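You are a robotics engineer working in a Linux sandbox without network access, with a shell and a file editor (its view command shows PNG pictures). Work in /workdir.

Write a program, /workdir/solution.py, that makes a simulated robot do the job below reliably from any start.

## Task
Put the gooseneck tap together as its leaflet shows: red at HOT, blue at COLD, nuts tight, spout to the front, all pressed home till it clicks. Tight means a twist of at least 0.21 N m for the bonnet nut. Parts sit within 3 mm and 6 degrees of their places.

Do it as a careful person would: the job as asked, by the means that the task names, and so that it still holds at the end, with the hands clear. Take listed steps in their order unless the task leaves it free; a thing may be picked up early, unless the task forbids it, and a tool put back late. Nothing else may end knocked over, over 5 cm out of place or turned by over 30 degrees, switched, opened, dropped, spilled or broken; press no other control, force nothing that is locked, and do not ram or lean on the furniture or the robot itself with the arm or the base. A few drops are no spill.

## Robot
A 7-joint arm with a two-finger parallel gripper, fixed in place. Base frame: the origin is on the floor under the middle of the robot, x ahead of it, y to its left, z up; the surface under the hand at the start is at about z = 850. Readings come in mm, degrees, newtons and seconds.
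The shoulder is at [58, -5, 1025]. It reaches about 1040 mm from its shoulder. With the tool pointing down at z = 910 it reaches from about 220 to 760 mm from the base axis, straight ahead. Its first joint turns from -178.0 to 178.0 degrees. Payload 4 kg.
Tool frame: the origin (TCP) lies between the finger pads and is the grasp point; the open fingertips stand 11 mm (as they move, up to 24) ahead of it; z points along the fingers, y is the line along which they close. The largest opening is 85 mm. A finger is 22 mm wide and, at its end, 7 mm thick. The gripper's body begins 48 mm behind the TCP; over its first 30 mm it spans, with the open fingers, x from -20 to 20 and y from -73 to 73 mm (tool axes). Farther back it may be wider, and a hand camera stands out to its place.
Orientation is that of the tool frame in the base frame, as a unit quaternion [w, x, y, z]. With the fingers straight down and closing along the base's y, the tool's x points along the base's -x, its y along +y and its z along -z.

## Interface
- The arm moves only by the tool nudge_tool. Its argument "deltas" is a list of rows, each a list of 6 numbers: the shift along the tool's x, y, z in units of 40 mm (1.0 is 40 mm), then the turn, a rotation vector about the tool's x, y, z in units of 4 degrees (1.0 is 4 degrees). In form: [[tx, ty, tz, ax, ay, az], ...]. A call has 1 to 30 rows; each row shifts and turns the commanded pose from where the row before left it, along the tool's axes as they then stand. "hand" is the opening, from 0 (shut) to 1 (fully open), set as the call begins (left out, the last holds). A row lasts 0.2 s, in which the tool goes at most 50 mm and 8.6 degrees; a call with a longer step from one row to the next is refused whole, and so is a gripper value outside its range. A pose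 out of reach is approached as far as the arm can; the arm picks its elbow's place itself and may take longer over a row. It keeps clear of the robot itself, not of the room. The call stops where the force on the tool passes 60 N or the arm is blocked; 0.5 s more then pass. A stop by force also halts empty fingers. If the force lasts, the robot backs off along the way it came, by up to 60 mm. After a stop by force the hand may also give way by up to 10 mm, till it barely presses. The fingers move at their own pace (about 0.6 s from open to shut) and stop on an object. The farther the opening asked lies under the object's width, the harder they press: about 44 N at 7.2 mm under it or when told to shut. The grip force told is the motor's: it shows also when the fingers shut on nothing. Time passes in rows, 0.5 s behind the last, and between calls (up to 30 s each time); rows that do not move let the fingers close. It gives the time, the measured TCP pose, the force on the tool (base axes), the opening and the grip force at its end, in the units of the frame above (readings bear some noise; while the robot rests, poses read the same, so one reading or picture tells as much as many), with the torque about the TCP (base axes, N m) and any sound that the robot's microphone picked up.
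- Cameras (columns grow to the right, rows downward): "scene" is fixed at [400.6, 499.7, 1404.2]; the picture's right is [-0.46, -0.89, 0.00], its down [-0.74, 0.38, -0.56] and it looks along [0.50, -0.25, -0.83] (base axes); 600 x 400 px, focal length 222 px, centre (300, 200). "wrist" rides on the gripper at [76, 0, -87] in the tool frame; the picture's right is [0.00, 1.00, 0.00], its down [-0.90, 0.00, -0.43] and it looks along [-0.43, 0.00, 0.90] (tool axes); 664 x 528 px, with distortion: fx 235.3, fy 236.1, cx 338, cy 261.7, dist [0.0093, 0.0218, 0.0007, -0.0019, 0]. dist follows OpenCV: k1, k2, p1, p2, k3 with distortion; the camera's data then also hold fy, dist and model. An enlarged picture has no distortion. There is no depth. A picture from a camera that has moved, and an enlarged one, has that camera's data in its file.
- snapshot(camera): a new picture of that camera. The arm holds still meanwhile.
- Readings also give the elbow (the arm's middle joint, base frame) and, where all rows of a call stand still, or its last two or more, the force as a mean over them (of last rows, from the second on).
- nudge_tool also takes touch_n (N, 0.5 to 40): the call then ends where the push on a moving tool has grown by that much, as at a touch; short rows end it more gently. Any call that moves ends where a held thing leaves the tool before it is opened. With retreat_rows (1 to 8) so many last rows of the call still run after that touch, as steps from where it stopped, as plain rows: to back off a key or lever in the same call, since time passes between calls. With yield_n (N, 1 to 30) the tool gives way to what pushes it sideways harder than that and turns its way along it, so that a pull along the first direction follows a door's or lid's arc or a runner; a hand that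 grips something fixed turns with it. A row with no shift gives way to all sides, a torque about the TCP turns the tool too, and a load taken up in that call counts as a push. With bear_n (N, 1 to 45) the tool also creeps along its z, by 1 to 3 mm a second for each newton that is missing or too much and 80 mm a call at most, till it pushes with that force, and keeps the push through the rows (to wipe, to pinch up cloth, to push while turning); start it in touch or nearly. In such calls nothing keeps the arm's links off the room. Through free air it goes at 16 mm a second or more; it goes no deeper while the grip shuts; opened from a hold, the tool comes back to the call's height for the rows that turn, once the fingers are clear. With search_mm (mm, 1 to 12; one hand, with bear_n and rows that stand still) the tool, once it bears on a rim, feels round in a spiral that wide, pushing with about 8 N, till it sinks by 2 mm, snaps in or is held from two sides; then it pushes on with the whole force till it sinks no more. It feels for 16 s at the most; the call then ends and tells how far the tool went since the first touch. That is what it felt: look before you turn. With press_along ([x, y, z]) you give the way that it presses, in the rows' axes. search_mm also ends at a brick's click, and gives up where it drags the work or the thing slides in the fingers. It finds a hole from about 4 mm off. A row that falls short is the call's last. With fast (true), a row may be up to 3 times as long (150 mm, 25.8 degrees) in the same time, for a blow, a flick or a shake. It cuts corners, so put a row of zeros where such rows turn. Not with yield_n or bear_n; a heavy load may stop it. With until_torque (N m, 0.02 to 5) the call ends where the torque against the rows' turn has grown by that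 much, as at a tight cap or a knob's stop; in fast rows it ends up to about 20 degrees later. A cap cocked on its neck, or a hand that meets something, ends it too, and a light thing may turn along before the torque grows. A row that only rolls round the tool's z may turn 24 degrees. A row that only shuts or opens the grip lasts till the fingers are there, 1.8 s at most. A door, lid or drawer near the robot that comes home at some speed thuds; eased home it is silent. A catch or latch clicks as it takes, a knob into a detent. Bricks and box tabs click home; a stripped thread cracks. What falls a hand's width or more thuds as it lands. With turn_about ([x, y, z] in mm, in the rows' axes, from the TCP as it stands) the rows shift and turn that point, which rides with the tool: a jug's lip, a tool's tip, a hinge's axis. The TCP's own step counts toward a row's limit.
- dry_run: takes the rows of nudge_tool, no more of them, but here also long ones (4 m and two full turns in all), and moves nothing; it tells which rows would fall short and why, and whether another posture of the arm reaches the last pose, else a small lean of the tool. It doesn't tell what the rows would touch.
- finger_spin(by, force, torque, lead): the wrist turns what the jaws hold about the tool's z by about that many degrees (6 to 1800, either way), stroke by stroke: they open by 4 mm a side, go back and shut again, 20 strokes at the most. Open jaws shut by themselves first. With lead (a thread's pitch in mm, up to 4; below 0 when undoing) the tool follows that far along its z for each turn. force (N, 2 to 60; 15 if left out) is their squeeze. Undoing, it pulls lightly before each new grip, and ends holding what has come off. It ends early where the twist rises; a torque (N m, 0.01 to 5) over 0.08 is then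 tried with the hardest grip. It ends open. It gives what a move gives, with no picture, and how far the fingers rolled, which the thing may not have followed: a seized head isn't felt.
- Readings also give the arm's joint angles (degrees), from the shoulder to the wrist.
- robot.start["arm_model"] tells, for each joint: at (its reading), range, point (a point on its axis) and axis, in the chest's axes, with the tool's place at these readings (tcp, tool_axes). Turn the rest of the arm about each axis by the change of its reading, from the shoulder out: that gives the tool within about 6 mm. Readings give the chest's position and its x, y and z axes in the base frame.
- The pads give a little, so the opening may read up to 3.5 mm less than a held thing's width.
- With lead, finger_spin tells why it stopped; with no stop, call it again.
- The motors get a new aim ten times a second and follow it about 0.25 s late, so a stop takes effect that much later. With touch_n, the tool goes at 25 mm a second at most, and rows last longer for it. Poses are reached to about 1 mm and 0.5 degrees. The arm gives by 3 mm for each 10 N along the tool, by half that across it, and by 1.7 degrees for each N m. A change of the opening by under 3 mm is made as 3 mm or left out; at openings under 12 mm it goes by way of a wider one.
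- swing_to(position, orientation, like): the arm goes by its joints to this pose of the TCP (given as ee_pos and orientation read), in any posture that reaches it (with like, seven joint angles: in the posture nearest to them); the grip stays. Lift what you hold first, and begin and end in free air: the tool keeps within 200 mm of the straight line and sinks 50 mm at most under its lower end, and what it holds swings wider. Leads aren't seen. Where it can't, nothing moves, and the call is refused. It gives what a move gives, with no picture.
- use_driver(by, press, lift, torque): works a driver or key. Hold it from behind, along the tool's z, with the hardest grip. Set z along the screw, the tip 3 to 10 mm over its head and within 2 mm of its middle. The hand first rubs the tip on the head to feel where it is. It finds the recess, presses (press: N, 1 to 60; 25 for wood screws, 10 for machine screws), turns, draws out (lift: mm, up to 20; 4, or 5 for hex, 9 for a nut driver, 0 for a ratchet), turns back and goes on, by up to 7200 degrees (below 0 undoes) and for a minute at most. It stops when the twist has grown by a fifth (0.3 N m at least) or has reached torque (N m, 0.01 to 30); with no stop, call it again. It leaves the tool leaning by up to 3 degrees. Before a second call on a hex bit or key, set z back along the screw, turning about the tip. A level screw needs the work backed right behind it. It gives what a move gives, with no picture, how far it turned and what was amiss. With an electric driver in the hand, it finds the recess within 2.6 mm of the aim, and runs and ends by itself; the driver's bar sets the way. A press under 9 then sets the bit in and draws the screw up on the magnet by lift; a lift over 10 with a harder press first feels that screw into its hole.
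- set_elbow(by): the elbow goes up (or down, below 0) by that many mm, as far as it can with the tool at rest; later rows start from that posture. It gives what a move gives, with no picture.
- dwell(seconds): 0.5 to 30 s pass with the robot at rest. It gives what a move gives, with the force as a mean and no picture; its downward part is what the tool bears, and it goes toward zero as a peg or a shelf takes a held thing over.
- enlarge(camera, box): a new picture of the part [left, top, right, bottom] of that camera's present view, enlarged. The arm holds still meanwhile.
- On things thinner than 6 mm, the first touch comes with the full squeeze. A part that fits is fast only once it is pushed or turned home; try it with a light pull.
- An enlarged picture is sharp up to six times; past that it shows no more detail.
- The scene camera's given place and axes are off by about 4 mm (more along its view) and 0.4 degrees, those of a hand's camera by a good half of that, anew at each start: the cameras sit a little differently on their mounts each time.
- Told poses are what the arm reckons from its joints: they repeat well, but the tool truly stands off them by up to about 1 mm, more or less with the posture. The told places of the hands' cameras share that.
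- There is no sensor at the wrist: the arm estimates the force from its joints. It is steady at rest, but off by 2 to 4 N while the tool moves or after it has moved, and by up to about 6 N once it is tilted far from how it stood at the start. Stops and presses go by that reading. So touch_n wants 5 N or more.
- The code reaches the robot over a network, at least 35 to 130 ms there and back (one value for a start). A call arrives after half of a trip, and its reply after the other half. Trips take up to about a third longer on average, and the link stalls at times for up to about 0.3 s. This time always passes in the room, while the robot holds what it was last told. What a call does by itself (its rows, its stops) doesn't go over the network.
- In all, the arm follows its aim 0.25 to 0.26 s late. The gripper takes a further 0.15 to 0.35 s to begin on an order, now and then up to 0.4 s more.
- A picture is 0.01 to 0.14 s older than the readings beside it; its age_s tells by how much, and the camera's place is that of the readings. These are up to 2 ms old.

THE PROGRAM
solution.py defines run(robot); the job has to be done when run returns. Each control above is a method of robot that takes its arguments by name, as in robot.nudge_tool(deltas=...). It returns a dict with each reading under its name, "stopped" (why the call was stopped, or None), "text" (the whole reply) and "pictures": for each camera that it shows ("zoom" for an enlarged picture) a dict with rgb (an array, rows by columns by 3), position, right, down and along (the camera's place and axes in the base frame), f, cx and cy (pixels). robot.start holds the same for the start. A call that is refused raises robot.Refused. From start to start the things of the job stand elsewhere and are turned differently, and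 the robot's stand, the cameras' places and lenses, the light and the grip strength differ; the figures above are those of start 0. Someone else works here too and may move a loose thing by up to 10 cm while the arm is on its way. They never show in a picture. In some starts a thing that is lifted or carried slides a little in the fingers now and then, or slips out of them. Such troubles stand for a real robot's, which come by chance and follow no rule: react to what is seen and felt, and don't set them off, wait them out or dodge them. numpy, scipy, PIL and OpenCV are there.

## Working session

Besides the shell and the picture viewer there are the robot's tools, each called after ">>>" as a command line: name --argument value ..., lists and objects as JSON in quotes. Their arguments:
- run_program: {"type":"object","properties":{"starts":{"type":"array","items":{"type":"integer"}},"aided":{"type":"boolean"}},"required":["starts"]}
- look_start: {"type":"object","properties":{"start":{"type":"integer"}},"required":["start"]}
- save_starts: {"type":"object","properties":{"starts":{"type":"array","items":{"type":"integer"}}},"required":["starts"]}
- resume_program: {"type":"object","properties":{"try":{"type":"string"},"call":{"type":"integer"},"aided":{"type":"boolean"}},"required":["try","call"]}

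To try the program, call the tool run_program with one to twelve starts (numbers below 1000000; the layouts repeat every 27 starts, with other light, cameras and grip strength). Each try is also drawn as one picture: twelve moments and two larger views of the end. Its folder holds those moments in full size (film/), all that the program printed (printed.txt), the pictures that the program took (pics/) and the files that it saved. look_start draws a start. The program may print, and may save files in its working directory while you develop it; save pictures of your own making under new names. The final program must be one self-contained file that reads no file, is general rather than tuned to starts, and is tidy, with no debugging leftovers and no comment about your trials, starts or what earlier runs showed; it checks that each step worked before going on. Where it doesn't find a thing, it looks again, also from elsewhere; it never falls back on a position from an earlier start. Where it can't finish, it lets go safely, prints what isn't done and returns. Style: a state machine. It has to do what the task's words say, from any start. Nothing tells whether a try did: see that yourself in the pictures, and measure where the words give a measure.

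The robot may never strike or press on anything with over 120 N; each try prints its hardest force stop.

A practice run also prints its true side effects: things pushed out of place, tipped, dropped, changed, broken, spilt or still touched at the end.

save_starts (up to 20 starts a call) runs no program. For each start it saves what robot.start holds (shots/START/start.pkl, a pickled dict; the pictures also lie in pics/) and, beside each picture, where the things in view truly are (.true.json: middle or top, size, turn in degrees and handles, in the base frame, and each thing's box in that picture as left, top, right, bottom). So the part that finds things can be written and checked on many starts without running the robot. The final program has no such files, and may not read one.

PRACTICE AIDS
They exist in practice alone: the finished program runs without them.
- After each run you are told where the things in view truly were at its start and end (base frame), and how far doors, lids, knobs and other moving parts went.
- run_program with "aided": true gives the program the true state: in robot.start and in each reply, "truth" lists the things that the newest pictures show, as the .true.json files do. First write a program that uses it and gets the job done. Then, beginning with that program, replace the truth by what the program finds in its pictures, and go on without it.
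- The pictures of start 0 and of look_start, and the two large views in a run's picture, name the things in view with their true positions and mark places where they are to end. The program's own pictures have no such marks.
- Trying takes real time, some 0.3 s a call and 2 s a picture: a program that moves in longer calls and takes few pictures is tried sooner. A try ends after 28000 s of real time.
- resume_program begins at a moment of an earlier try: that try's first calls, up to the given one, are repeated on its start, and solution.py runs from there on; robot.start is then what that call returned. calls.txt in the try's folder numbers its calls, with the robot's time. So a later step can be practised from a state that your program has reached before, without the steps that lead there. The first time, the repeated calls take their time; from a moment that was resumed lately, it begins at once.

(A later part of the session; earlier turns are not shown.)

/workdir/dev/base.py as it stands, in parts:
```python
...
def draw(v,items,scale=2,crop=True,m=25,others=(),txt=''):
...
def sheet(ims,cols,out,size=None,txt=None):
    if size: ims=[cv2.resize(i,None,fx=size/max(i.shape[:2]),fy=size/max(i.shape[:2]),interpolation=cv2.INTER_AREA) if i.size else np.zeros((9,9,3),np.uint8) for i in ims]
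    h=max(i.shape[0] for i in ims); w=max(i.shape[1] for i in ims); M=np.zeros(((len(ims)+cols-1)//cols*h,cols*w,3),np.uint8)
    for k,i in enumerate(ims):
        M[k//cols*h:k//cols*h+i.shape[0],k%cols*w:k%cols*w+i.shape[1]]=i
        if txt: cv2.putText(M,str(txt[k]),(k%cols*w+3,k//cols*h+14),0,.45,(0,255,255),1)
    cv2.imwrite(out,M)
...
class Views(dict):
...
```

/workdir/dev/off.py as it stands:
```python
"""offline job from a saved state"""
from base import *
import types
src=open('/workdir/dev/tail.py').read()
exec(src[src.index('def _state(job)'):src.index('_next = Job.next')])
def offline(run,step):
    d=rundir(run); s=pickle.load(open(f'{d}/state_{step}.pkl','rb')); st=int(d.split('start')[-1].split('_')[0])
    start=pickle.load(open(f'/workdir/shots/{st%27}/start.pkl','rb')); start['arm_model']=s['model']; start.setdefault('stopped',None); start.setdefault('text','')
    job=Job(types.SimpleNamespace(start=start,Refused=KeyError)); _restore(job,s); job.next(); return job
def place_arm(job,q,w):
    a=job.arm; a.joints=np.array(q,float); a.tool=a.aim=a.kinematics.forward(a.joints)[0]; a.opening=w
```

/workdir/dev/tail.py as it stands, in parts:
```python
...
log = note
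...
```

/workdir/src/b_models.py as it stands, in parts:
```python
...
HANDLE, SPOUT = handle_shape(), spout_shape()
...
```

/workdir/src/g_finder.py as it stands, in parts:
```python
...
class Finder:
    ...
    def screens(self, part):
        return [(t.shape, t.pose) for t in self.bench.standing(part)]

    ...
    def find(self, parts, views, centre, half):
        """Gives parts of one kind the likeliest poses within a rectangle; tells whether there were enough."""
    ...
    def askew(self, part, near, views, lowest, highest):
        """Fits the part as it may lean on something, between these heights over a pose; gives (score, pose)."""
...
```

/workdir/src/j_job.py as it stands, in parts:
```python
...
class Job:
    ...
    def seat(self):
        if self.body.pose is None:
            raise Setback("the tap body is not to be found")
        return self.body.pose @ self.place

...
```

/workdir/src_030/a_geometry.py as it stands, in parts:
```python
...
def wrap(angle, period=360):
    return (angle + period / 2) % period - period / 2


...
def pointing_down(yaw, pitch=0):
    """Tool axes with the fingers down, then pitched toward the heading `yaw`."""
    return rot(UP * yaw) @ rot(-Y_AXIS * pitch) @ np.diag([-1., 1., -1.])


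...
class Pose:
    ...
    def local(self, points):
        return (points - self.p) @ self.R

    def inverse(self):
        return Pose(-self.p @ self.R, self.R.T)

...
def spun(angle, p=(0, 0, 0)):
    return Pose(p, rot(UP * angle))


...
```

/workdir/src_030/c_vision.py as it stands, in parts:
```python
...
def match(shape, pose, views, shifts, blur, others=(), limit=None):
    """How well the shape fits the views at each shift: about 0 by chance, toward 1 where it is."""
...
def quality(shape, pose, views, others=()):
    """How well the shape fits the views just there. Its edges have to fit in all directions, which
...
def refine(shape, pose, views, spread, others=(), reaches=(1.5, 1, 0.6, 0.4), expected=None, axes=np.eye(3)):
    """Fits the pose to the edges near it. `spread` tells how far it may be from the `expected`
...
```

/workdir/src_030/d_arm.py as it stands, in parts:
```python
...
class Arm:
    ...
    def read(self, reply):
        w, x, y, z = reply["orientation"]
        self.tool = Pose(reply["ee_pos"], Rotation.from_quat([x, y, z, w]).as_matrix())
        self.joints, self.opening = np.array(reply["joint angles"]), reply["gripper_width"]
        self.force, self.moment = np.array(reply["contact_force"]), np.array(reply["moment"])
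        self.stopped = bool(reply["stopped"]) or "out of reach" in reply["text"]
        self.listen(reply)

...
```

```bash
cd /workdir; grep -vE "picture" runs/031_start73/log.txt | sed -E 's/ q=\[[^]]*\]//; s/\. nudge_ //; s/stopped in row.*as much a/TOUCH/' | cut -c1-170 | head -32; grep -h -B6 -A3 "heard: pop\|pop, \|, pop" runs/02[0-9]_*/log.txt runs/030_*/log.txt | grep -E "pop" | sed -E 's/ q=\[[^]]*\]//; s/\. nudge_ //' | cut -c1-200; grep -n -i "spout" dev/mech*.py | head -20
```

```text
[-1 1548s] == SURVEY None
[-1 1548s] == INSPECT None
[1 1550s] {deltas: 5} p=[561.5 132.6 1156.4] yaw=-155 tilt=0.2 F=[-1.4 1.6 2.8] M=[-0.1 -0.23 0.04] w=22.0/0.0 
[3 1553s] {deltas: 8} p=[558.5 -17.8 1156.6] yaw=-195 tilt=0.3 F=[-2.4 1.6 1.] M=[-0.26 -0.29 0.15] w=22.0/0.0 
[4 1558s] confirm tap body 0.55 [612.2 63. 940.5] -85.3 0.0 | truth off [-17.8 -1. 55.5] yaw -85.0 tilt 0
[4 1563s] spout at 6.999999999999986
[4 1563s] == SWIVEL None
[5 1571s] {deltas: 2, hand: 0.41} p=[558.6 -17.7 1156.4] yaw=-195 tilt=0.2 F=[-2.5 1.6 1.] M=[-0.25 -0.32 0.13] w=34.8/0.0 
[6 1575s] {deltas: 13} p=[595. 57.7 1033.4] yaw=-168 tilt=0.0 F=[-1.7 -0.2 1.6] M=[0.11 -0.23 0.07] w=34.8/0.0 
[7 1576s] {deltas: 2, touch_n: 7} p=[595.1 57.6 1033.7] yaw=-168 tilt=0.0 F=[-1.7 -0.3 1.6] M=[0.12 -0.21 0.06] w=34.8/0.1 
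[8 1579s] {deltas: 2, hand: 0.0} p=[595.2 56.9 1033.6] yaw=-168 tilt=0.1 F=[-1.3 -2. 0.8] M=[0.11 -0.18 0.04] w=14.8/50.5 
[9 1598s] {deltas: 25, touch_n: 15} p=[592.7 62.1 1034.] yaw=-174 tilt=0.4 F=[-3.7 -2.7 2.5] M=[-0.04 0.05 0.97] w=15.2/50.9 
[10 1604s] {deltas: 2, hand: 0.41} p=[592.2 62.4 1033.8] yaw=-173 tilt=0.4 F=[-2.1 -0.6 1.] M=[0.1 -0.25 0.18] w=34.8/0.2 
[11 1605s] {deltas: 4} p=[594.6 61.7 1064.2] yaw=-175 tilt=0.4 F=[0.3 -0.7 1.6] M=[0.12 0.16 0.09] w=35.1/0.1 
[11 1605s] == INSPECT None
[12 1607s] {deltas: 6} p=[562.3 132.1 1156.1] yaw=-155 tilt=0.4 F=[-0.5 -0.5 0.3] M=[0.13 -0.09 0.14] w=35.1/0.1 
[14 1610s] {deltas: 8} p=[557.2 -18.2 1155.] yaw=-195 tilt=0.4 F=[-2. 1.3 1.6] M=[-0.23 -0.28 0.05] w=34.8/0.1 
[15 1615s] confirm tap body 0.61 [609.5 66.6 940.5] -89.1 0.0 | truth off [-20.5 2.6 55.5] yaw -85.0 tilt 0
[15 1619s] spout at 6.999999999999986
[15 1619s] == SWIVEL None
[16 1627s] {deltas: 2, hand: 0.41} p=[557.3 -18.1 1154.8] yaw=-195 tilt=0.4 F=[-1.9 1.2 1.6] M=[-0.22 -0.27 0.05] w=34.8/0.1 
[17 1630s] {deltas: 13} p=[591.8 62.3 1033.3] yaw=-172 tilt=0.3 F=[0.6 0.2 2.1] M=[0.02 0.05 0.08] w=34.8/0.0 
[18 1631s] {deltas: 2, touch_n: 7} p=[591.8 62.3 1033.5] yaw=-172 tilt=0.3 F=[0.6 0.2 2.] M=[0.03 0.05 0.07] w=34.8/0.1 
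[19 1634s] {deltas: 2, hand: 0.0} p=[591.8 62. 1033.5] yaw=-172 tilt=0.3 F=[0.9 -0.8 2.5] M=[0.05 0.07 0.11] w=14.8/50.5 
[20 1652s] {deltas: 25, touch_n: 15} p=[589.9 67.4 1033.6] yaw=-178 tilt=0.0 F=[-5.6 -2.6 0.7] M=[-0.04 -0.57 0.74] w=15.2/50.5 
[21 1655s] {deltas: 2, hand: 0.41} p=[591.4 67.4 1033.5] yaw=-179 tilt=0.2 F=[-1.3 0.6 0.1] M=[-0.18 -0.21 0.11] w=35.1/0.1 
[22 1657s] {deltas: 4} p=[591.2 67.2 1063.5] yaw=-179 tilt=0.2 F=[0.8 -1.2 0.5] M=[0.1 0.06 0.] w=35.1/0.1 
[22 1657s] == INSPECT None
[23 1659s] {deltas: 6} p=[558.4 140.5 1156.1] yaw=-159 tilt=0.1 F=[-2.1 -0.4 1.4] M=[0.12 -0.2 0.15] w=35.1/0.0 
[25 1662s] {deltas: 8} p=[556.8 -9.3 1156.2] yaw=-199 tilt=0.4 F=[-1.9 -0.1 1.1] M=[0. -0.25 0.11] w=35.1/0.0 
[26 1667s] confirm tap body 0.63 [607.6 70.6 940.5] -93.4 0.0 | truth off [-22.4 6.6 55.5] yaw -85.0 tilt 0
[26 1672s] spout at 6.999999999999986
[365 1449s] {deltas: 4, bear_n: 22.0} p=[471. 230.2 967.] yaw=-160 tilt=0.6 F=[-5.2 -2.5 20.7] M=[-0.21 0.01 0.] w=34.7/39.0 ['heard: pop']
[393 1511s] {deltas: 4, bear_n: 25.0} p=[563.5 187.9 989.2] yaw=-204 tilt=0.2 F=[-6.6 -1.5 25.8] M=[-0.16 -0.02 -0.06] w=17.9/39.9 ['heard: snap, pop']
[318 1500s] {deltas: 4, bear_n: 22.0} p=[611.2 86.7 966.5] yaw=-228 tilt=0.3 F=[-5.8 1.7 19.6] M=[-0.24 -0.04 0.26] w=34.6/48.8 ['heard: snap, pop']
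[416 1819s] {deltas: 9, touch_n: 6} p=[681.5 101.4 970.] yaw=-192 tilt=4.3 F=[0.1 -0.3 5.5] M=[0.15 -0.02 0.2] w=34.4/50.0 ['heard: pop']
[306 1925s] {deltas: 9, touch_n: 6} p=[577.1 107.6 966.8] yaw=51 tilt=0.4 F=[0.7 -0.1 4.7] M=[-0.01 0.22 -0.04] w=34.8/41.5 ['heard: pop']
[369 2191s] {deltas: 4, bear_n: 22.0} p=[467.7 128.4 992.6] yaw=-234 tilt=0.5 F=[-4.3 -1.6 20.7] M=[-0.34 0.11 0.13] w=17.9/48.4 ['heard: pop']
[337 2115s] {deltas: 4, bear_n: 30.0} p=[589.3 99.5 970.8] yaw=-158 tilt=0.7 F=[-6.9 -3.4 29.6] M=[0.37 0.12 0.04] w=34.7/44.7 ['heard: pop']
[301 1968s] {deltas: 9, touch_n: 6} p=[519.5 230.3 968.7] yaw=-63 tilt=0.0 F=[2.6 2.9 1.1] M=[-0.32 0.42 0.06] w=34.9/43.5 stopped in row 9: the force on the tool changed by as much a ['heard: pop']
[335 1821s] {deltas: 4, bear_n: 1.5} p=[528.6 115.4 969.7] yaw=-201 tilt=0.6 F=[-3.5 0.1 0.4] M=[-0.16 -0.21 0.04] w=34.8/43.6 ['heard: pop']
[302 1628s] {deltas: 9, touch_n: 6} p=[512.4 150.4 969.4] yaw=-235 tilt=0.3 F=[-0.1 -0.1 1.8] M=[-0.08 -0.1 0.14] w=34.7/44.0 stopped in row 9: the force on the tool changed by as much a ['heard: pop'
[376 1939s] {deltas: 4, bear_n: 22.0} p=[608.8 36.7 992.4] yaw=-235 tilt=5.8 F=[-5.4 1. 20.9] M=[-0.05 0.2 -0.05] w=17.6/37.6 ['heard: pop']
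[384 1846s] {deltas: 4, bear_n: 22.0} p=[595.7 158.6 991.6] yaw=-104 tilt=0.5 F=[-3.8 -2. 21.1] M=[0.18 0.17 0.02] w=18.0/37.9 ['heard: pop']
[307 1658s] {deltas: 4, bear_n: 22.0} p=[471. 230.2 966.8] yaw=-160 tilt=0.2 F=[-2.9 -5.4 20.6] M=[0.31 0.52 -0.01] w=34.7/50.3 ['heard: pop, snap']
[366 1832s] {deltas: 4, bear_n: 22.0} p=[578.7 153.6 969.7] yaw=-202 tilt=0.4 F=[-4.3 -2.3 20.4] M=[0.14 0.22 0.11] w=34.7/42.6 ['heard: pop']
[304 2147s] {deltas: 9, touch_n: 6} p=[579.8 -2.2 968.5] yaw=-141 tilt=0.1 F=[1.1 -1.3 1.] M=[0.3 0.09 -0.04] w=34.9/40.8 stopped in row 9: the force on the tool changed by as much a ['heard: pop']
[450 2584s] {deltas: 4, bear_n: 22.0} p=[527.2 31.7 990.2] yaw=-172 tilt=0.3 F=[-6. 1.9 21.7] M=[-0.34 -0.1 0.05] w=17.7/50.8 ['heard: pop, snap']
[337 2201s] {deltas: 4, bear_n: 22.0} p=[516.4 193.5 971.6] yaw=-55 tilt=0.6 F=[-3.8 -3.2 19.5] M=[0.01 0.37 0.18] w=34.8/44.9 ['heard: snap, pop']
[374 2281s] {deltas: 4, bear_n: 22.0} p=[512.6 150.4 968.7] yaw=-234 tilt=0.4 F=[-2.9 -0.2 19.2] M=[-0.36 0.33 -0.03] w=34.8/40.6 ['heard: snap, pop']
dev/mech1.py:16:    T['spout']=Thing(SPOUT,spun(3,(576,-57,855)))
dev/mech3.py:6:    t=T['spout']; t.pose=spun(0,(576,-58,856)); locate(eye,t,(9,9,1,3,3,9))
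dev/mechlib.py:18:    T['spout']=Thing(SPOUT,spun(3,(576,-57,855)))
dev/mechlib.py:47:    if t.shape in (SPOUT,):
```

```bash
cd /workdir/dev; cat > t34.py <<'EOF'
from off import *
import base,re
g=base.Finder.find.__globals__; g['note']=lambda *a,**k: None
run='030_start73'; V=Views(run); job=offline(run,7); part=job.part; others=job.finder.screens(part); seat=job.seat
vs=[V[n] for n in (331,333,335,337,341)]
s,p=job.finder.askew(part,seat,vs[:4],0,28); print('askew',s,seat.local(p.p),p.tilt,wrap(p.yaw-seat.yaw))
for t in range(-4,13,2):
    q=refine(SPOUT,p@spun(t),vs,(2,2,2,2,2,.3),others,(2,1.5,1,.6,.4)); print(t,round(quality(SPOUT,q,vs,others),2),round(wrap(q.yaw-seat.yaw),1),round(q.tilt,1),end=' | ')
print(); ims=[]
for run in sorted(glob.glob('/workdir/runs/030_*')):
    V=Views(run); L=open(run+'/log.txt').read().split('#### step ')[8]
    n=int(re.findall(r'\[(\d+) \d+s\] in hand',L)[-1]); m=re.findall(r'plan \d+ \[([^]]*)\] (\S+) (\S+)',L)[-1]
    grip=Pose([float(x) for x in m[0].split()],pointing_down(float(m[1]))); v=V[n]; e=v.tool@grip.inverse(); job=offline(run,7); others=job.finder.screens(job.part)
    e=refine(SPOUT,e,[v],(2,.6,2,.5,.5,.3),others,(2,1.5,1,.6,.4),e,v.tool.R)
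    T=np.arange(-12,12.1,1); Q=[quality(SPOUT,refine(SPOUT,e@spun(t),[v],(.3,.1,.3,.1,.2,.1),others,(1,.6,.4),None,v.tool.R),[v],others) for t in T]
    M=[match(SPOUT,e@spun(t),[v],np.zeros((1,3)),.3,others)[0] for t in T]
    print(run[-2:],m[1],n,'quality',T[np.argmax(Q)],np.round(Q[::3],2),'match',T[np.argmax(M)],np.round(M[::3],2),flush=True)
    if run[-2:] in('73','72','65','75'): ims.append(draw(v,[(SPOUT,e)],1,crop=False))
sheet(ims,2,'m1.png',620)
EOF
python t34.py
```

```text
askew 0.3565220959832069 [-0.14 -1.41 12.69] 6.848526297415944 -0.3388086350842059
-4 0.35 -4.8 7.9 | -2 0.35 -2.6 8.1 | 0 0.38 -0.1 7.7 | 2 0.38 1.6 8.3 | 4 0.4 4.0 8.6 | 6 0.44 6.1 8.6 | 8 0.47 7.5 9.0 | 10 0.37 9.4 7.9 | 12 0.37 11.8 7.6 | 
65 -90 245 quality 2.0 [0.73 0.72 0.74 0.74 0.74 0.75 0.73 0.73 0.73] match 0.0 [0.67 0.66 0.68 0.69 0.7  0.69 0.68 0.68 0.67]
66 90 326 quality 0.0 [ 0.01 -0.02  0.11  0.25  0.56  0.22  0.09  0.03 -0.03] match 0.0 [0.1  0.08 0.13 0.25 0.49 0.19 0.08 0.12 0.12]
67 -90 248 quality 0.0 [0.78 0.77 0.79 0.78 0.8  0.79 0.79 0.79 0.78] match 1.0 [0.68 0.7  0.71 0.71 0.74 0.72 0.72 0.72 0.71]
68 90 264 quality 0.0 [-0.03 -0.07  0.02  0.16  0.66  0.1   0.01  0.01  0.01] match 0.0 [ 0.09  0.06  0.07  0.14  0.6   0.02 -0.05  0.07  0.12]
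69 -90 268 quality 6.0 [0.75 0.75 0.75 0.75 0.75 0.74 0.76 0.74 0.73] match 6.0 [0.69 0.7  0.7  0.71 0.71 0.68 0.72 0.71 0.68]
70 90 246 quality 0.0 [ 0.03  0.06  0.05  0.1   0.65  0.21  0.06 -0.04  0.03] match 0.0 [0.15 0.1  0.05 0.11 0.58 0.12 0.07 0.08 0.09]
71 90 265 quality 0.0 [-0.04 -0.08  0.04  0.15  0.69  0.37  0.13  0.01 -0.  ] match 0.0 [0.04 0.01 0.03 0.08 0.63 0.27 0.09 0.11 0.08]
72 90 263 quality 0.0 [-0.09  0.01  0.09  0.27  0.68  0.27  0.04 -0.11 -0.08] match 0.0 [0.11 0.18 0.06 0.14 0.66 0.26 0.06 0.1  0.08]
73 -90 348 quality -11.0 [0.68 0.69 0.69 0.64 0.69 0.69 0.68 0.68 0.67] match -6.0 [0.65 0.66 0.67 0.62 0.67 0.67 0.64 0.63 0.62]
74 -90 297 quality -3.0 [0.81 0.82 0.81 0.83 0.82 0.81 0.81 0.81 0.81] match -2.0 [0.76 0.77 0.77 0.79 0.78 0.76 0.76 0.76 0.76]
75 90 248 quality 0.0 [ 0.02  0.01  0.07  0.24  0.73  0.22  0.09  0.01 -0.  ] match 0.0 [0.08 0.08 0.14 0.25 0.63 0.15 0.13 0.14 0.13]
76 90 310 quality 0.0 [-0.09 -0.    0.1   0.23  0.71  0.23  0.07 -0.05 -0.01] match 0.0 [0.12 0.1  0.1  0.22 0.64 0.2  0.06 0.06 0.13]
```

View /workdir/dev/m1.png

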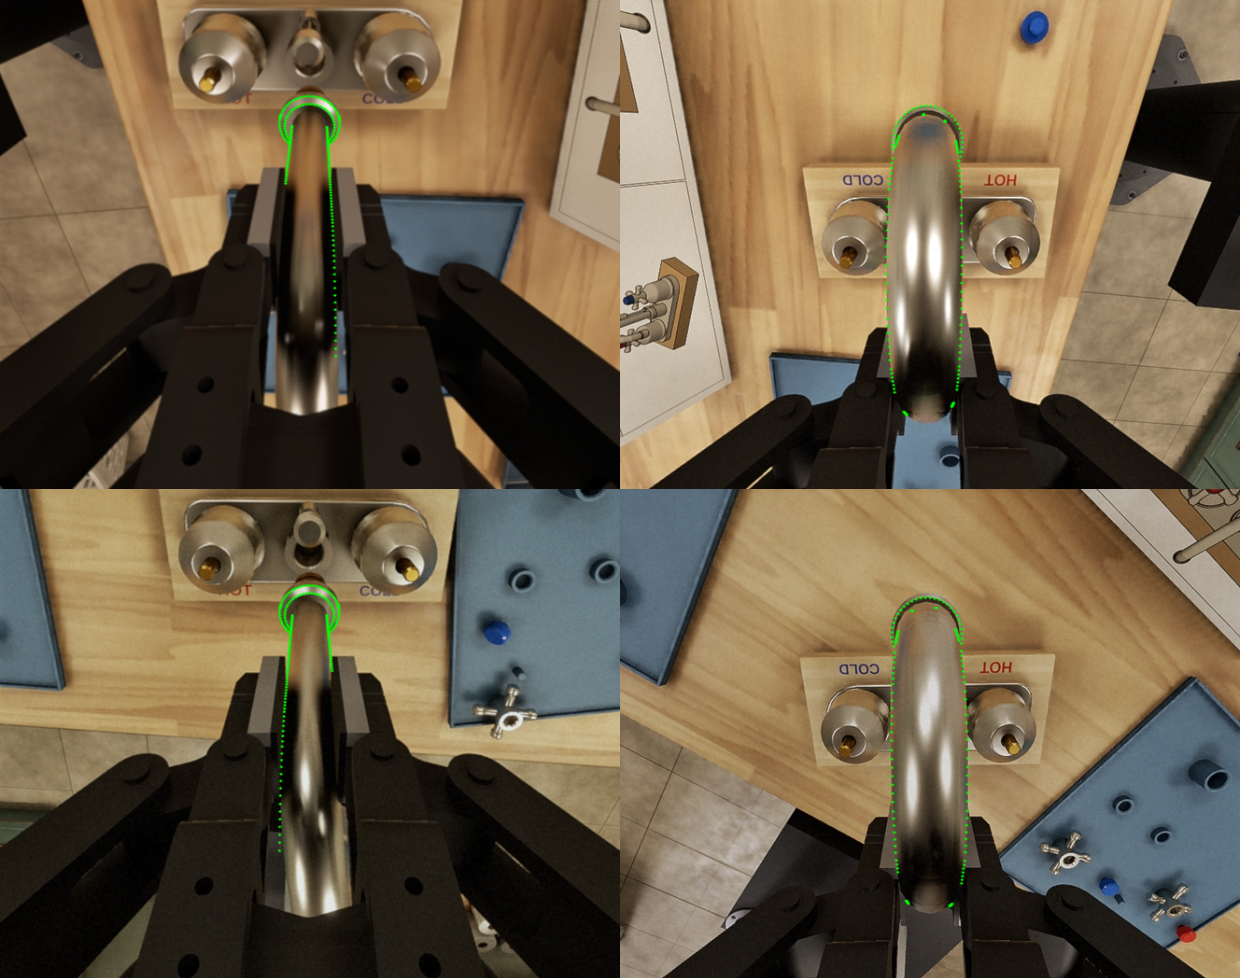

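```bash
cd /workdir; ls; wc -l src/*.py; cat dev/mk.sh; cat dev/ed.py
```

```text
__pycache__
dev
pics
runs
shots
solution.py
src
src_027
src_030
start0
   254 src/a_geometry.py
   217 src/b_models.py
   250 src/c_vision.py
   151 src/d_arm.py
   182 src/e_bench.py
   120 src/f_eye.py
   185 src/g_finder.py
   170 src/h_planner.py
   475 src/j_job.py
  2004 total
#!/bin/bash
# mk.sh [RUN STEP]: development build (resuming at that step of that run); mk.sh final: the plain program
cd /workdir
if [ "$1" = final ]; then cat src/[a-y]_*.py | grep -v '#dev$' > solution.py
else cat src/[a-y]_*.py dev/tail.py > solution.py
  if [ -n "$1" ]; then echo "RESUME='/workdir/runs/$1/state_$2.pkl'" >> solution.py; grep "#### step $2 " runs/$1/log.txt; else echo "RESUME=None" >> solution.py; fi
fi
python3 -m py_compile solution.py && wc -l solution.py
import glob
def rep(old,new,count=1):
    hits=[f for f in glob.glob('/workdir/src/*.py') if old in open(f).read()]
    assert len(hits)==1,(old,hits)
    s=open(hits[0]).read(); assert s.count(old)==count,(old,s.count(old))
    open(hits[0],'w').write(s.replace(old,new))
```

```bash
cd /workdir; cat src/j_job.py
```

```text
# ---------------------------------------------------------------------------------------------
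# The job
# ---------------------------------------------------------------------------------------------

State = enum.Enum("State", "SURVEY NEXT LOCATE PICK SET_DOWN INSERT SCREW CHECK PRESS INSPECT SWIVEL RECOVER GIVE_UP DONE")


class Job:
    """The state machine. Each state has a method of its name, which returns the next state."""
    PATIENCE = 10    # the setbacks that one step may have
    TIGHT = 0.45     # N m
    DOWN = 1.8       # the most that a part which is home may seem to stand over its seat
    SQUARE = 3.5     # and the most that it may seem to be turned

    def __init__(self, robot):
        self.robot, self.arm = robot, Arm(robot)
        self.bench = Bench(self.arm)
        self.leaflet, self.body = Thing(LEAFLET), Part(BODY_KIND)
        self.eye, self.finder, self.planner = Eye(self.arm, self.bench), Finder(self.bench, self.body), Planner(self.bench)
        self.loose = [Part(kind) for kind, _ in STEPS]
        self.trays = list(self.bench.trays.values())
        self.bench.things = [self.leaflet, self.body] + self.trays + self.loose
        self.mounted = []    # a Placed solid for each step that is done
        self.part = self.plan = None
        self.setbacks = self.presses = self.set_downs = self.misses = self.sweeps = self.swivels = 0
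        self.tight, self.trouble = False, None
        self.silent = []     # the parts that are down, but have not clicked

    def run(self):
        state = State.SURVEY
        while state is not State.DONE:
            note("==", state.name, self.part and self.part.kind.name)  #dev
            try:
                state = getattr(self, state.name.lower())()
            except (Setback, self.robot.Refused) as trouble:
                note("!! SETBACK", state.name, self.part and self.part.kind.name, trouble, loud=True)  #dev
                self.trouble, self.setbacks = trouble, self.setbacks + 1
                state = State.RECOVER if self.setbacks <= self.PATIENCE else State.GIVE_UP

    @property
    def place(self):
        """Where the part of this step belongs, in the body's frame."""
        kind, (x, y) = STEPS[len(self.mounted)]
        return Pose((x, y, kind.seat))

    @property
    def seat(self):
        if self.body.pose is None:
            raise Setback("the tap body is not to be found")
        return self.body.pose @ self.place

    @property
    def at_seat(self):
        """Whether the part of this step is known to be on or in its seat."""
        if self.body.pose is None or self.part.pose is None:
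            return False
        offset = self.part.pose.p - self.seat.p
        return norm(offset[:2]) < 10 and offset[2] > -10

    @property
    def carried(self):
        return self.arm.tool @ self.bench.grasp

    @property
    def clicked(self):
        """Whether the part of this step has clicked, with all before it still fast."""
        return self.arm.clicks + len(self.silent) > sum(kind.clicks for kind, _ in STEPS[:len(self.mounted)])

    @property
    def spout(self):
        """The spout, once it is mounted."""
        return next(solid for solid in self.mounted if solid.shape is SPOUT)

    def gap(self, goal):
        """How far the held part is over that pose."""
        return self.carried.p[2] - goal.p[2]

    # ----- looking for things -----

    def sweep(self):
        """Pictures of the whole bench, each time from another side."""
        self.sweeps += 1
        x = 520 if self.leaflet.pose is None else np.clip(self.leaflet.pose.p[0] - 170, 430, 570)
        return self.eye.sweep(x, -90 if self.sweeps % 2 else 90)

    def review(self, part, views, centre, half):
        """Finds the part anew in wide views, and with it all else that is no longer where it was."""
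        astray = [(thing, centre, half) for thing in [part] + self.trays if thing is part or thing.pose is None]
        for other in [self.body] + self.trays + self.loose:
            if other in self.bench.standing(part) and sum(v.inside(v.project(other.middle), 40) for v in views) > 1:
                if self.finder.fit(other, other.pose, views, 3)[0] < Finder.LIKELY:
                    astray.append((other, other.middle[:2], (120, 120)))
        for other, _, _ in astray:
            other.pose = None
        for other, centre, half in sorted(astray, key=lambda a: -a[0].shape.radius):
            self.finder.find([other], views, centre, half)

    def pin_down(self, part):
        """Finds the part exactly: where it was last, or else around there, or else anywhere on the bench."""
        least = Finder.FOUND if self.setbacks % 2 or not part.kind.holds else Finder.CLEAR

        def confirmed():
            for _ in range(3):
                aim = part.middle
                if not self.finder.confirm(part, self.eye.looks(aim, min(part.shape.radius + 14, 90)), least):
                    break
                if norm(part.middle - aim) < 12:
                    return True
            return False

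        if part.pose is not None and confirmed():
            return
        areas = [WHOLE_BENCH] if part.pose is None else [(part.middle[:2], (135, 135)), WHOLE_BENCH]
        for area in areas:
            part.decoys = []
            views = self.sweep() if area is WHOLE_BENCH else self.eye.looks(np.r_[area[0], self.bench.table + 20], 130, 340)
            part.upright &= self.setbacks == 0
            self.review(part, views, *area)
            while part.pose is not None and len(part.decoys) < 4:
                if confirmed():
                    return
                part.decoys.append(part.middle)
                self.finder.find([part], views, *area)
        raise Setback(f"the {part.kind.name} is not to be found")

    def look_in_hand(self):
        shape = self.part.shape
        if self.finder.in_hand(self.eye.take(self.carried @ shape.middle, shape.radius + 10)) < 0.15:
            raise Setback("the part is not to be seen in the hand")

    # ----- moves that several states use -----

    def go_over(self, tools, opening=None, lift=0):
        """Goes over the first of these tool poses that there is a way to, and gives its index. If the opening that the
        hand is to have there is given, the handiest comes first."""
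        obstacles = self.bench.obstacles(self.part)
        for index in range(len(tools)) if opening is None else self.planner.handiest(tools, opening, obstacles)[:5]:
            if self.bench.travel(self.bench.above(tools[index], lift)):
                return index
        raise Setback("there is no way to the place")

    def let_go(self, spare=7):
        self.part.pose, self.bench.held = self.carried, None
        self.arm.set_hand(max(self.bench.hold.width, self.arm.opening) + spare)
        self.bench.withdraw()

    def holds(self):
        return -self.bench.hold.give < self.arm.opening - self.bench.hold.width < 7

    def draw_from_holder(self):
        """Sets the held part upright, so that it does not wedge, and draws it out slowly."""
        part, arm = self.part, self.arm
        upright = arm.aim.turned(rotation_onto(part.pose.axis, UP), part.pose @ (0, 0, 11))
        arm.move(upright.shifted(UP * 2), 1)
        arm.move(upright.shifted(UP * 28), 2)

    def feed(self, goal, aside=np.zeros(3)):
        """Lowers the held part toward that pose until it bears, and feels for the opening if it meets a rim."""
        kind, arm, tool = self.part.kind, self.arm, goal @ self.bench.grasp.inverse()
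        arm.move(tool.shifted(aside + UP * max(self.gap(goal), kind.entry + 15)))
        if not arm.lower(tool.shifted(aside + UP * (kind.entry + 4)), 5):
            raise Setback("something is in the way over the seat")
        entry = tool.shifted(UP * (kind.entry + 3))
        arm.move(entry)
        note("at entry", goal.local(self.carried.p), round(self.carried.tilt, 1))  #dev
        if norm((entry.p - arm.tool.p)[:2]) > 0.5:
            arm.move(arm.aim.shifted(entry.p - arm.tool.p))
        for _ in range(5):
            before = self.gap(goal)
            arm.move(arm.aim.shifted(-UP * (before + 2)), 2.5, touch_n=6)
            note("touch at gap", round(self.gap(goal), 1), goal.local(self.carried.p))  #dev
            if not self.holds():
                break
            if self.gap(goal) < kind.engaged:
                return
            if self.gap(goal) > before - 2:    # only a touch that stops it twice is a rim
                arm.press(12, search_mm=4)
        raise Setback("the part has not gone in")

    def push_home(self):
        """Presses the held part until it clicks or is down; a keyed part is turned to and fro if it sticks."""
        kind, arm = self.part.kind, self.arm
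        for force in np.unique(np.minimum((22, 30, 38, 45), kind.press)):
            if self.clicked:
                break
            arm.press(float(force))
            if norm(self.seat.local(self.carried.p)[:2]) > 5 and not self.clicked:
                raise Setback("the part has slid off its seat")
        for turn in (5, -10, 15, -20, 10) if kind.period == 180 else ():
            if self.gap(self.seat) > 1.5:
                arm.press(kind.press, blend(arm.aim, arm.aim.turned(rot(UP * turn), self.carried.p), 5, 1))
        note("pressed to gap", round(self.gap(self.seat), 1), self.seat.local(self.carried.p), arm.clicks)  #dev
        arm.press(1.5)

    # ----- the states -----

    def survey(self):
        """Finds the leaflet and the body, calibrates the camera on the body, and finds the loose parts."""
        self.bench.go_home()
        self.eye.error = Pose()
        views, scene = self.sweep(), self.robot.start["pictures"]["scene"]
        self.leaflet.pose = self.finder.find_leaflet(views + [View(scene, told_pose(scene))])
        if not self.finder.find([self.body], views, *WHOLE_BENCH):
            raise Setback("the tap body is not to be found")
        if self.eye.calibrate(self.body) < Finder.FOUND:
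            raise Setback("the tap body does not look as it should")
        note("calibrated", self.eye.error.p, rotvec(self.eye.error.R), self.body.pose.p, self.body.pose.yaw, self.leaflet.pose.p)  #dev
        for view in views:
            view.camera = view.camera @ self.eye.error
        things = self.trays + self.loose
        for kind in sorted({thing.kind for thing in things}, key=lambda kind: (-kind.shape.radius, kind.name)):
            found = self.finder.find([thing for thing in things if thing.kind is kind], views, *WHOLE_BENCH)
            if found and kind is SPOUT_KIND:
                self.bench.headroom = 70
        return State.NEXT

    def next(self):
        """Takes up the leaflet's next step."""
        self.setbacks = self.presses = self.set_downs = 0
        self.tight = False
        parts = [part for part in self.loose if part.kind is STEPS[len(self.mounted)][0]]
        self.part = min(parts, key=lambda part: np.inf if part.pose is None else norm(part.pose.p))
        return State.LOCATE

    def locate(self):
        self.pin_down(self.part)
        return State.PICK

    def pick(self):
        """Takes the part by a grip that serves to put it in, or else to lay it down a better way."""
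        part, arm, bench = self.part, self.arm, self.bench
        if self.set_downs > 6:
            raise Setback(f"the {part.kind.name} does not come to stand right")
        for self.plan in self.planner.plans(part, self.seat, 50 + 120 * max(0, self.set_downs - 1))[:6]:
            arm.set_hand(self.plan.opening)
            if bench.travel(bench.above(part.pose @ self.plan.grip)):
                break
            part.failed_grips.append(part.pose.R @ self.plan.grip.R)
        else:
            if not self.at_seat:
                self.part = next((twin for twin in self.loose if twin.kind is part.kind and twin is not part), part)
            raise Setback(f"there is no way to grip the {part.kind.name}")
        grip, bench.hold = self.plan.grip, self.plan.hold
        note("plan", round(self.plan.cost), grip.p, round(grip.yaw), round(180 - grip.tilt), self.plan.opening, self.plan.release, round(180 - (part.pose @ grip).tilt))  #dev
        lowest = (part.pose @ grip @ hand_at(round(arm.opening)).corners)[:, 2].min()
        arm.lower((part.pose @ grip).shifted(UP * (part.points[:, 2].max() + 14 - lowest)), 5)
        if not self.finder.still_there(part, self.eye.take(part.middle, part.shape.radius + 8)):
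            raise Setback(f"the {part.kind.name} is not where it was")
        part.upright, tool = False, part.pose @ grip
        if not arm.lower(tool, 4):
            arm.move(arm.aim.shifted(UP))
        if arm.tool.p[2] < tool.p[2] + np.ptp(bench.hold.span) / 2 + 1:
            arm.set_hand(0)
        if not self.holds():
            part.failed_grips.append(tool.R)
            raise Setback(f"the fingers have not got the {part.kind.name}")
        grasp = arm.tool.inverse() @ part.pose
        bench.held, bench.grasp = part, grasp.shifted(-Y_AXIS * (grasp @ bench.hold.centre)[1])
        self.misses = 0
        if part.stowed:
            self.draw_from_holder()
        bench.withdraw()
        if not self.holds():
            raise Setback(f"the {part.kind.name} has slipped out")
        return State.INSERT if self.plan.release is None else State.SET_DOWN

    def set_down(self):
        """Sets the held part down, as nearly upright as the grip allows, to take it again by a better grip."""
        part, arm, bench = self.part, self.arm, self.bench
        self.look_in_hand()
        tilts, obstacles = [t for t in part.kind.releases if t >= (self.plan.release or 0)], bench.obstacles()
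        choices = (self.planner.releases(part, bench.hold, bench.grasp.inverse(), tilt, obstacles) for tilt in tilts)
        tools = [tool for _, tool in next(filter(None, choices), [])]
        tool = tools[self.go_over(tools, lift=40)]
        note("release", tool.p, round(180 - tool.tilt), round((tool @ bench.grasp).tilt))  #dev
        if part.kind.holder and (tool @ bench.grasp).tilt < 20:
            self.look_in_hand()
            self.finder.still_there(bench.trays[part.kind.holder[0]], self.eye.take(bench.holder(part).p, 70))
            self.feed(spun(self.carried.yaw, bench.holder(part).p))
        else:
            arm.move(tool.shifted(UP * 40), 10)
            arm.lower(tool.shifted(-UP * 0.5), 3)
        if not self.holds():
            raise Setback("the part has slipped out")
        self.let_go(10)
        self.set_downs += 1
        return State.LOCATE

    def insert(self):
        """Carries the part over its seat, looks at both, and puts it in."""
        kind, arm, bench = self.part.kind, self.arm, self.bench
        aside = Pose(-Y_AXIS * kind.sidestep)
        self.misses += 1
        for _ in range(3):
            tools = [self.seat @ aside @ spun(turn) @ bench.grasp.inverse() for turn in kind.seatings]
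            turn = kind.seatings[self.go_over(tools, arm.opening + 7, kind.entry + 15)]
            self.look_in_hand()
            if self.carried.tilt < 3:
                break
        if not self.finder.still_there(self.body, self.eye.take(self.body.pose @ (self.place.p[0] / 3, 0, 65), 75)):
            self.pin_down(self.body)
            raise Setback("the tap body was not where it had been")
        self.feed(self.seat @ spun(turn), self.body.pose.R @ aside.p)
        if kind is not NUT_KIND:
            self.push_home()
        elif arm.tool.tilt > 177 and bench.hold is NUT_HOLD:
            return State.SCREW
        self.let_go()
        return State.CHECK

    def screw(self):
        """Runs the nut down its thread, and tightens it with the hardest grip."""
        part, arm, bench = self.part, self.arm, self.bench
        if not bench.held:
            nut = spun(part.pose.yaw, np.r_[self.seat.p[:2], part.pose.p[2]])
            bench.hold = hold = NUT_HOLD
            grips = [Pose(UP * (hold.span[0] + fingertip(hold.width)), pointing_down(side)) for side in hold.sides]
            arm.set_hand(hold.width + 13)
            grip = grips[self.go_over([nut @ grip for grip in grips], arm.opening)]
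            if not arm.lower(nut @ grip, 4):
                raise Setback("the fingers have not got round the nut")
            arm.set_hand(0)
            bench.held, bench.grasp = part, grip.inverse()
        for _ in range(4):
            arm.call("finger_spin", by=1440, force=15, torque=0.3, lead=1.6)
            if arm.stopped:
                break
        note("spun to gap", round(self.gap(self.seat), 1), self.seat.local(self.carried.p))  #dev
        slack = arm.moment[2]
        arm.set_hand(0)
        for _ in range(7):
            arm.follow([arm.aim.turned(rot(-UP * 3), self.carried.p)])
            self.tight = min(arm.moment[2], arm.moment[2] - slack + 0.05) > self.TIGHT
            if self.tight:
                break
        note("tight", self.tight, arm.moment[2], slack)  #dev
        self.let_go(13)
        return State.CHECK

    def check(self):
        """Looks whether the part is home, and if it is not, what is left to do."""
        part, kind, body = self.part, self.part.kind, self.body
        part.pose, middle = self.seat, body.pose @ (self.place.p[0] / 2, 0, 85)
        views = self.eye.looks(middle, 80)
        if not self.finder.confirm(body, views):
            part.pose = None
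            self.pin_down(body)
            part.pose = self.seat
            raise Setback("the tap body was not where it had been")
        score, part.pose = self.finder.in_seat(part, self.seat, views)
        if score < Finder.FOUND or part.pose.p[2] > self.seat.p[2] + self.DOWN:
            note("check again", round(score, 2), self.seat.local(part.pose.p))  #dev
            views += self.eye.looks(middle, 80, earlier=views)
            score, part.pose = self.finder.in_seat(part, self.seat, views)
        if score < Finder.FOUND:
            score, part.pose = best_of((score, part.pose), self.finder.askew(part, self.seat, views, 0, kind.entry + 6))
        gap = part.pose.p[2] - self.seat.p[2]
        note("check", round(score, 2), self.seat.local(part.pose.p), round(part.pose.tilt, 1), round(min(abs(wrap(part.pose.yaw - self.seat.yaw - turn)) for turn in kind.seatings), 1), self.clicked, self.tight)  #dev
        if score < Finder.FOUND:
            part.pose = Pose(np.r_[self.seat.p[:2], self.bench.table])
            return State.LOCATE
        twisted = kind is HANDLE_KIND and abs(wrap(part.pose.yaw - self.seat.yaw, kind.period)) > self.SQUARE + 1
        down, self.presses = gap < self.DOWN and not twisted, self.presses + 1
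        if down and kind.clicks and not self.clicked and self.presses > 5:
            self.silent.append(kind.name)
        if down and (self.tight if kind is NUT_KIND else self.clicked or not kind.clicks):
            self.mounted.append(Placed(kind.shape, spun(part.pose.yaw - body.pose.yaw, self.place.p)))
            body.shape = Shape(BODY.solids + self.mounted, BODY.lines)
            self.loose.remove(part)
            self.bench.things.remove(part)
            return State.NEXT if self.loose and kind is not SPOUT_KIND else State.INSPECT
        if self.presses > 6:
            self.setbacks = self.PATIENCE
            raise Setback(f"the {kind.name} does not go home")
        if gap < kind.engaged + 2 and kind is NUT_KIND:
            return State.SCREW
        return State.PRESS if gap < kind.engaged + 2 and kind.flat_top and self.presses % 3 else State.PICK

    def press(self):
        """Presses on the part's top with the shut fingers; with their lower edge, where the hand has to lean."""
        arm, top = self.arm, np.r_[self.seat.p[:2], self.part.points[:, 2].max()]
        arm.set_hand(0)
        for lean in (0, 12, 24):
            axes = [pointing_down(yaw, pitch) for yaw in ALL_ROUND for pitch in {-lean, lean}]
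            tools = [Pose(top, R) @ Pose((np.sign(R[2, 0].round(2)) * (PAD_HALF_WIDTH - 2), 0, -fingertip(0) - lean / 25))
                     for R in axes]
            if self.planner.handiest(tools, 0, self.bench.obstacles(self.part)):
                break
        arm.lower(tools[self.go_over(tools, 0, 20)].shifted(-UP * 3), 3)
        for force in (25, 35, 45):
            if not self.clicked:
                arm.press(force)
        self.bench.withdraw()
        return State.CHECK

    def inspect(self):
        """Looks at the whole tap, and whether its spout points to the front. This also leaves the hand clear of it."""
        body, self.part = self.body, None
        views = self.eye.looks(body.pose @ (0, -15, 110), 100, 300)
        if not self.finder.confirm(body, views):
            self.pin_down(body)
            raise Setback("the tap body was not where it had been")
        guesses = [body.pose @ spun(turn, self.spout.frame.p) for turn in range(-120, 121)]
        self.spout.frame = body.pose.inverse() @ search(SPOUT, guesses, views, 0, 1)[0][1]
        body.shape = Shape(BODY.solids + self.mounted, BODY.lines)
        turned = abs(wrap(self.spout.frame.yaw)) > self.SQUARE
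        note("spout at", self.spout.frame.yaw, loud=turned)  #dev
        if turned and self.swivels < 4:
            return State.SWIVEL
        if self.loose:
            return State.NEXT
        flaws = [f"a {name} has not clicked" for name in self.silent] + turned * ["the spout does not turn to the front"]
        print("The tap is put together" + "".join(f", but {flaw}" for flaw in flaws) + ".")
        return State.DONE

    def swivel(self):
        """Takes the spout by the top of its bend, and turns it to the front."""
        arm, spout, hold = self.arm, self.body.pose @ self.spout.frame, SPOUT_KIND.holds[0]
        self.swivels += 1
        top = 0, -BEND_RADIUS, BEND_HEIGHT + BEND_RADIUS + 10
        tools = [spout @ Pose(top, pointing_down(side)) for side in hold.sides]
        arm.set_hand(hold.width + 20)
        if not arm.lower(tools[self.go_over(tools, arm.opening)], 4):
            raise Setback("the fingers have not got round the spout")
        arm.set_hand(0)
        arm.follow([arm.aim.turned(rot(UP * turn), spout.p) for turn in np.linspace(0, -wrap(self.spout.frame.yaw), 25)],
                   touch_n=15)
        arm.set_hand(hold.width + 20)
        self.bench.withdraw()
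        return State.INSPECT

    def recover(self):
        """Backs off after a setback, and goes on from what the hand still holds."""
        part, arm, bench = self.part, self.arm, self.bench
        arm.wait(2)
        if bench.held and not self.holds():
            part.pose, bench.held = self.carried, None
            part.pose = part.pose if self.at_seat else Pose(np.r_[part.middle[:2], bench.table])
        if bench.hold and not bench.held:
            arm.set_hand(max(arm.opening, bench.hold.width + 7))
        bench.withdraw()
        if self.setbacks % 3 == 2 or arm.kinematics.margin(arm.joints) < 3:
            bench.go_home()
        if self.setbacks % 3 == 0 and part and part.pose is not None and not bench.held and not self.at_seat:
            self.review(part, self.sweep(), *(WHOLE_BENCH if self.setbacks > 3 else (part.middle[:2], (60, 60))))
        if self.body.pose is None and part:
            self.pin_down(self.body)
        if bench.held:
            regrip = self.plan.release is not None or self.misses > (3 if part.kind.holder else 1)
            return State.SET_DOWN if regrip and self.setbacks % 4 else State.INSERT
        if part:
            return State.CHECK if part.pose is None or self.at_seat else State.LOCATE
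        return State.INSPECT if self.mounted else State.SURVEY

    def give_up(self):
        """Puts down what the hand holds, where it was taken from, and tells what is not done."""
        try:
            if self.bench.held:
                self.bench.withdraw()
                tool = self.part.pose @ self.plan.grip
                if self.bench.travel(self.bench.above(tool)):
                    self.arm.lower(tool, 4)
                    self.let_go()
            self.bench.withdraw()
        except (Setback, self.robot.Refused):
            pass
        missing = ", ".join(kind.name for kind, _ in STEPS[len(self.mounted):]) or "the last look"
        print(f"Stopped, because {self.trouble}. Not done: {missing}.")
        return State.DONE


def run(robot):
    Job(robot).run()
```

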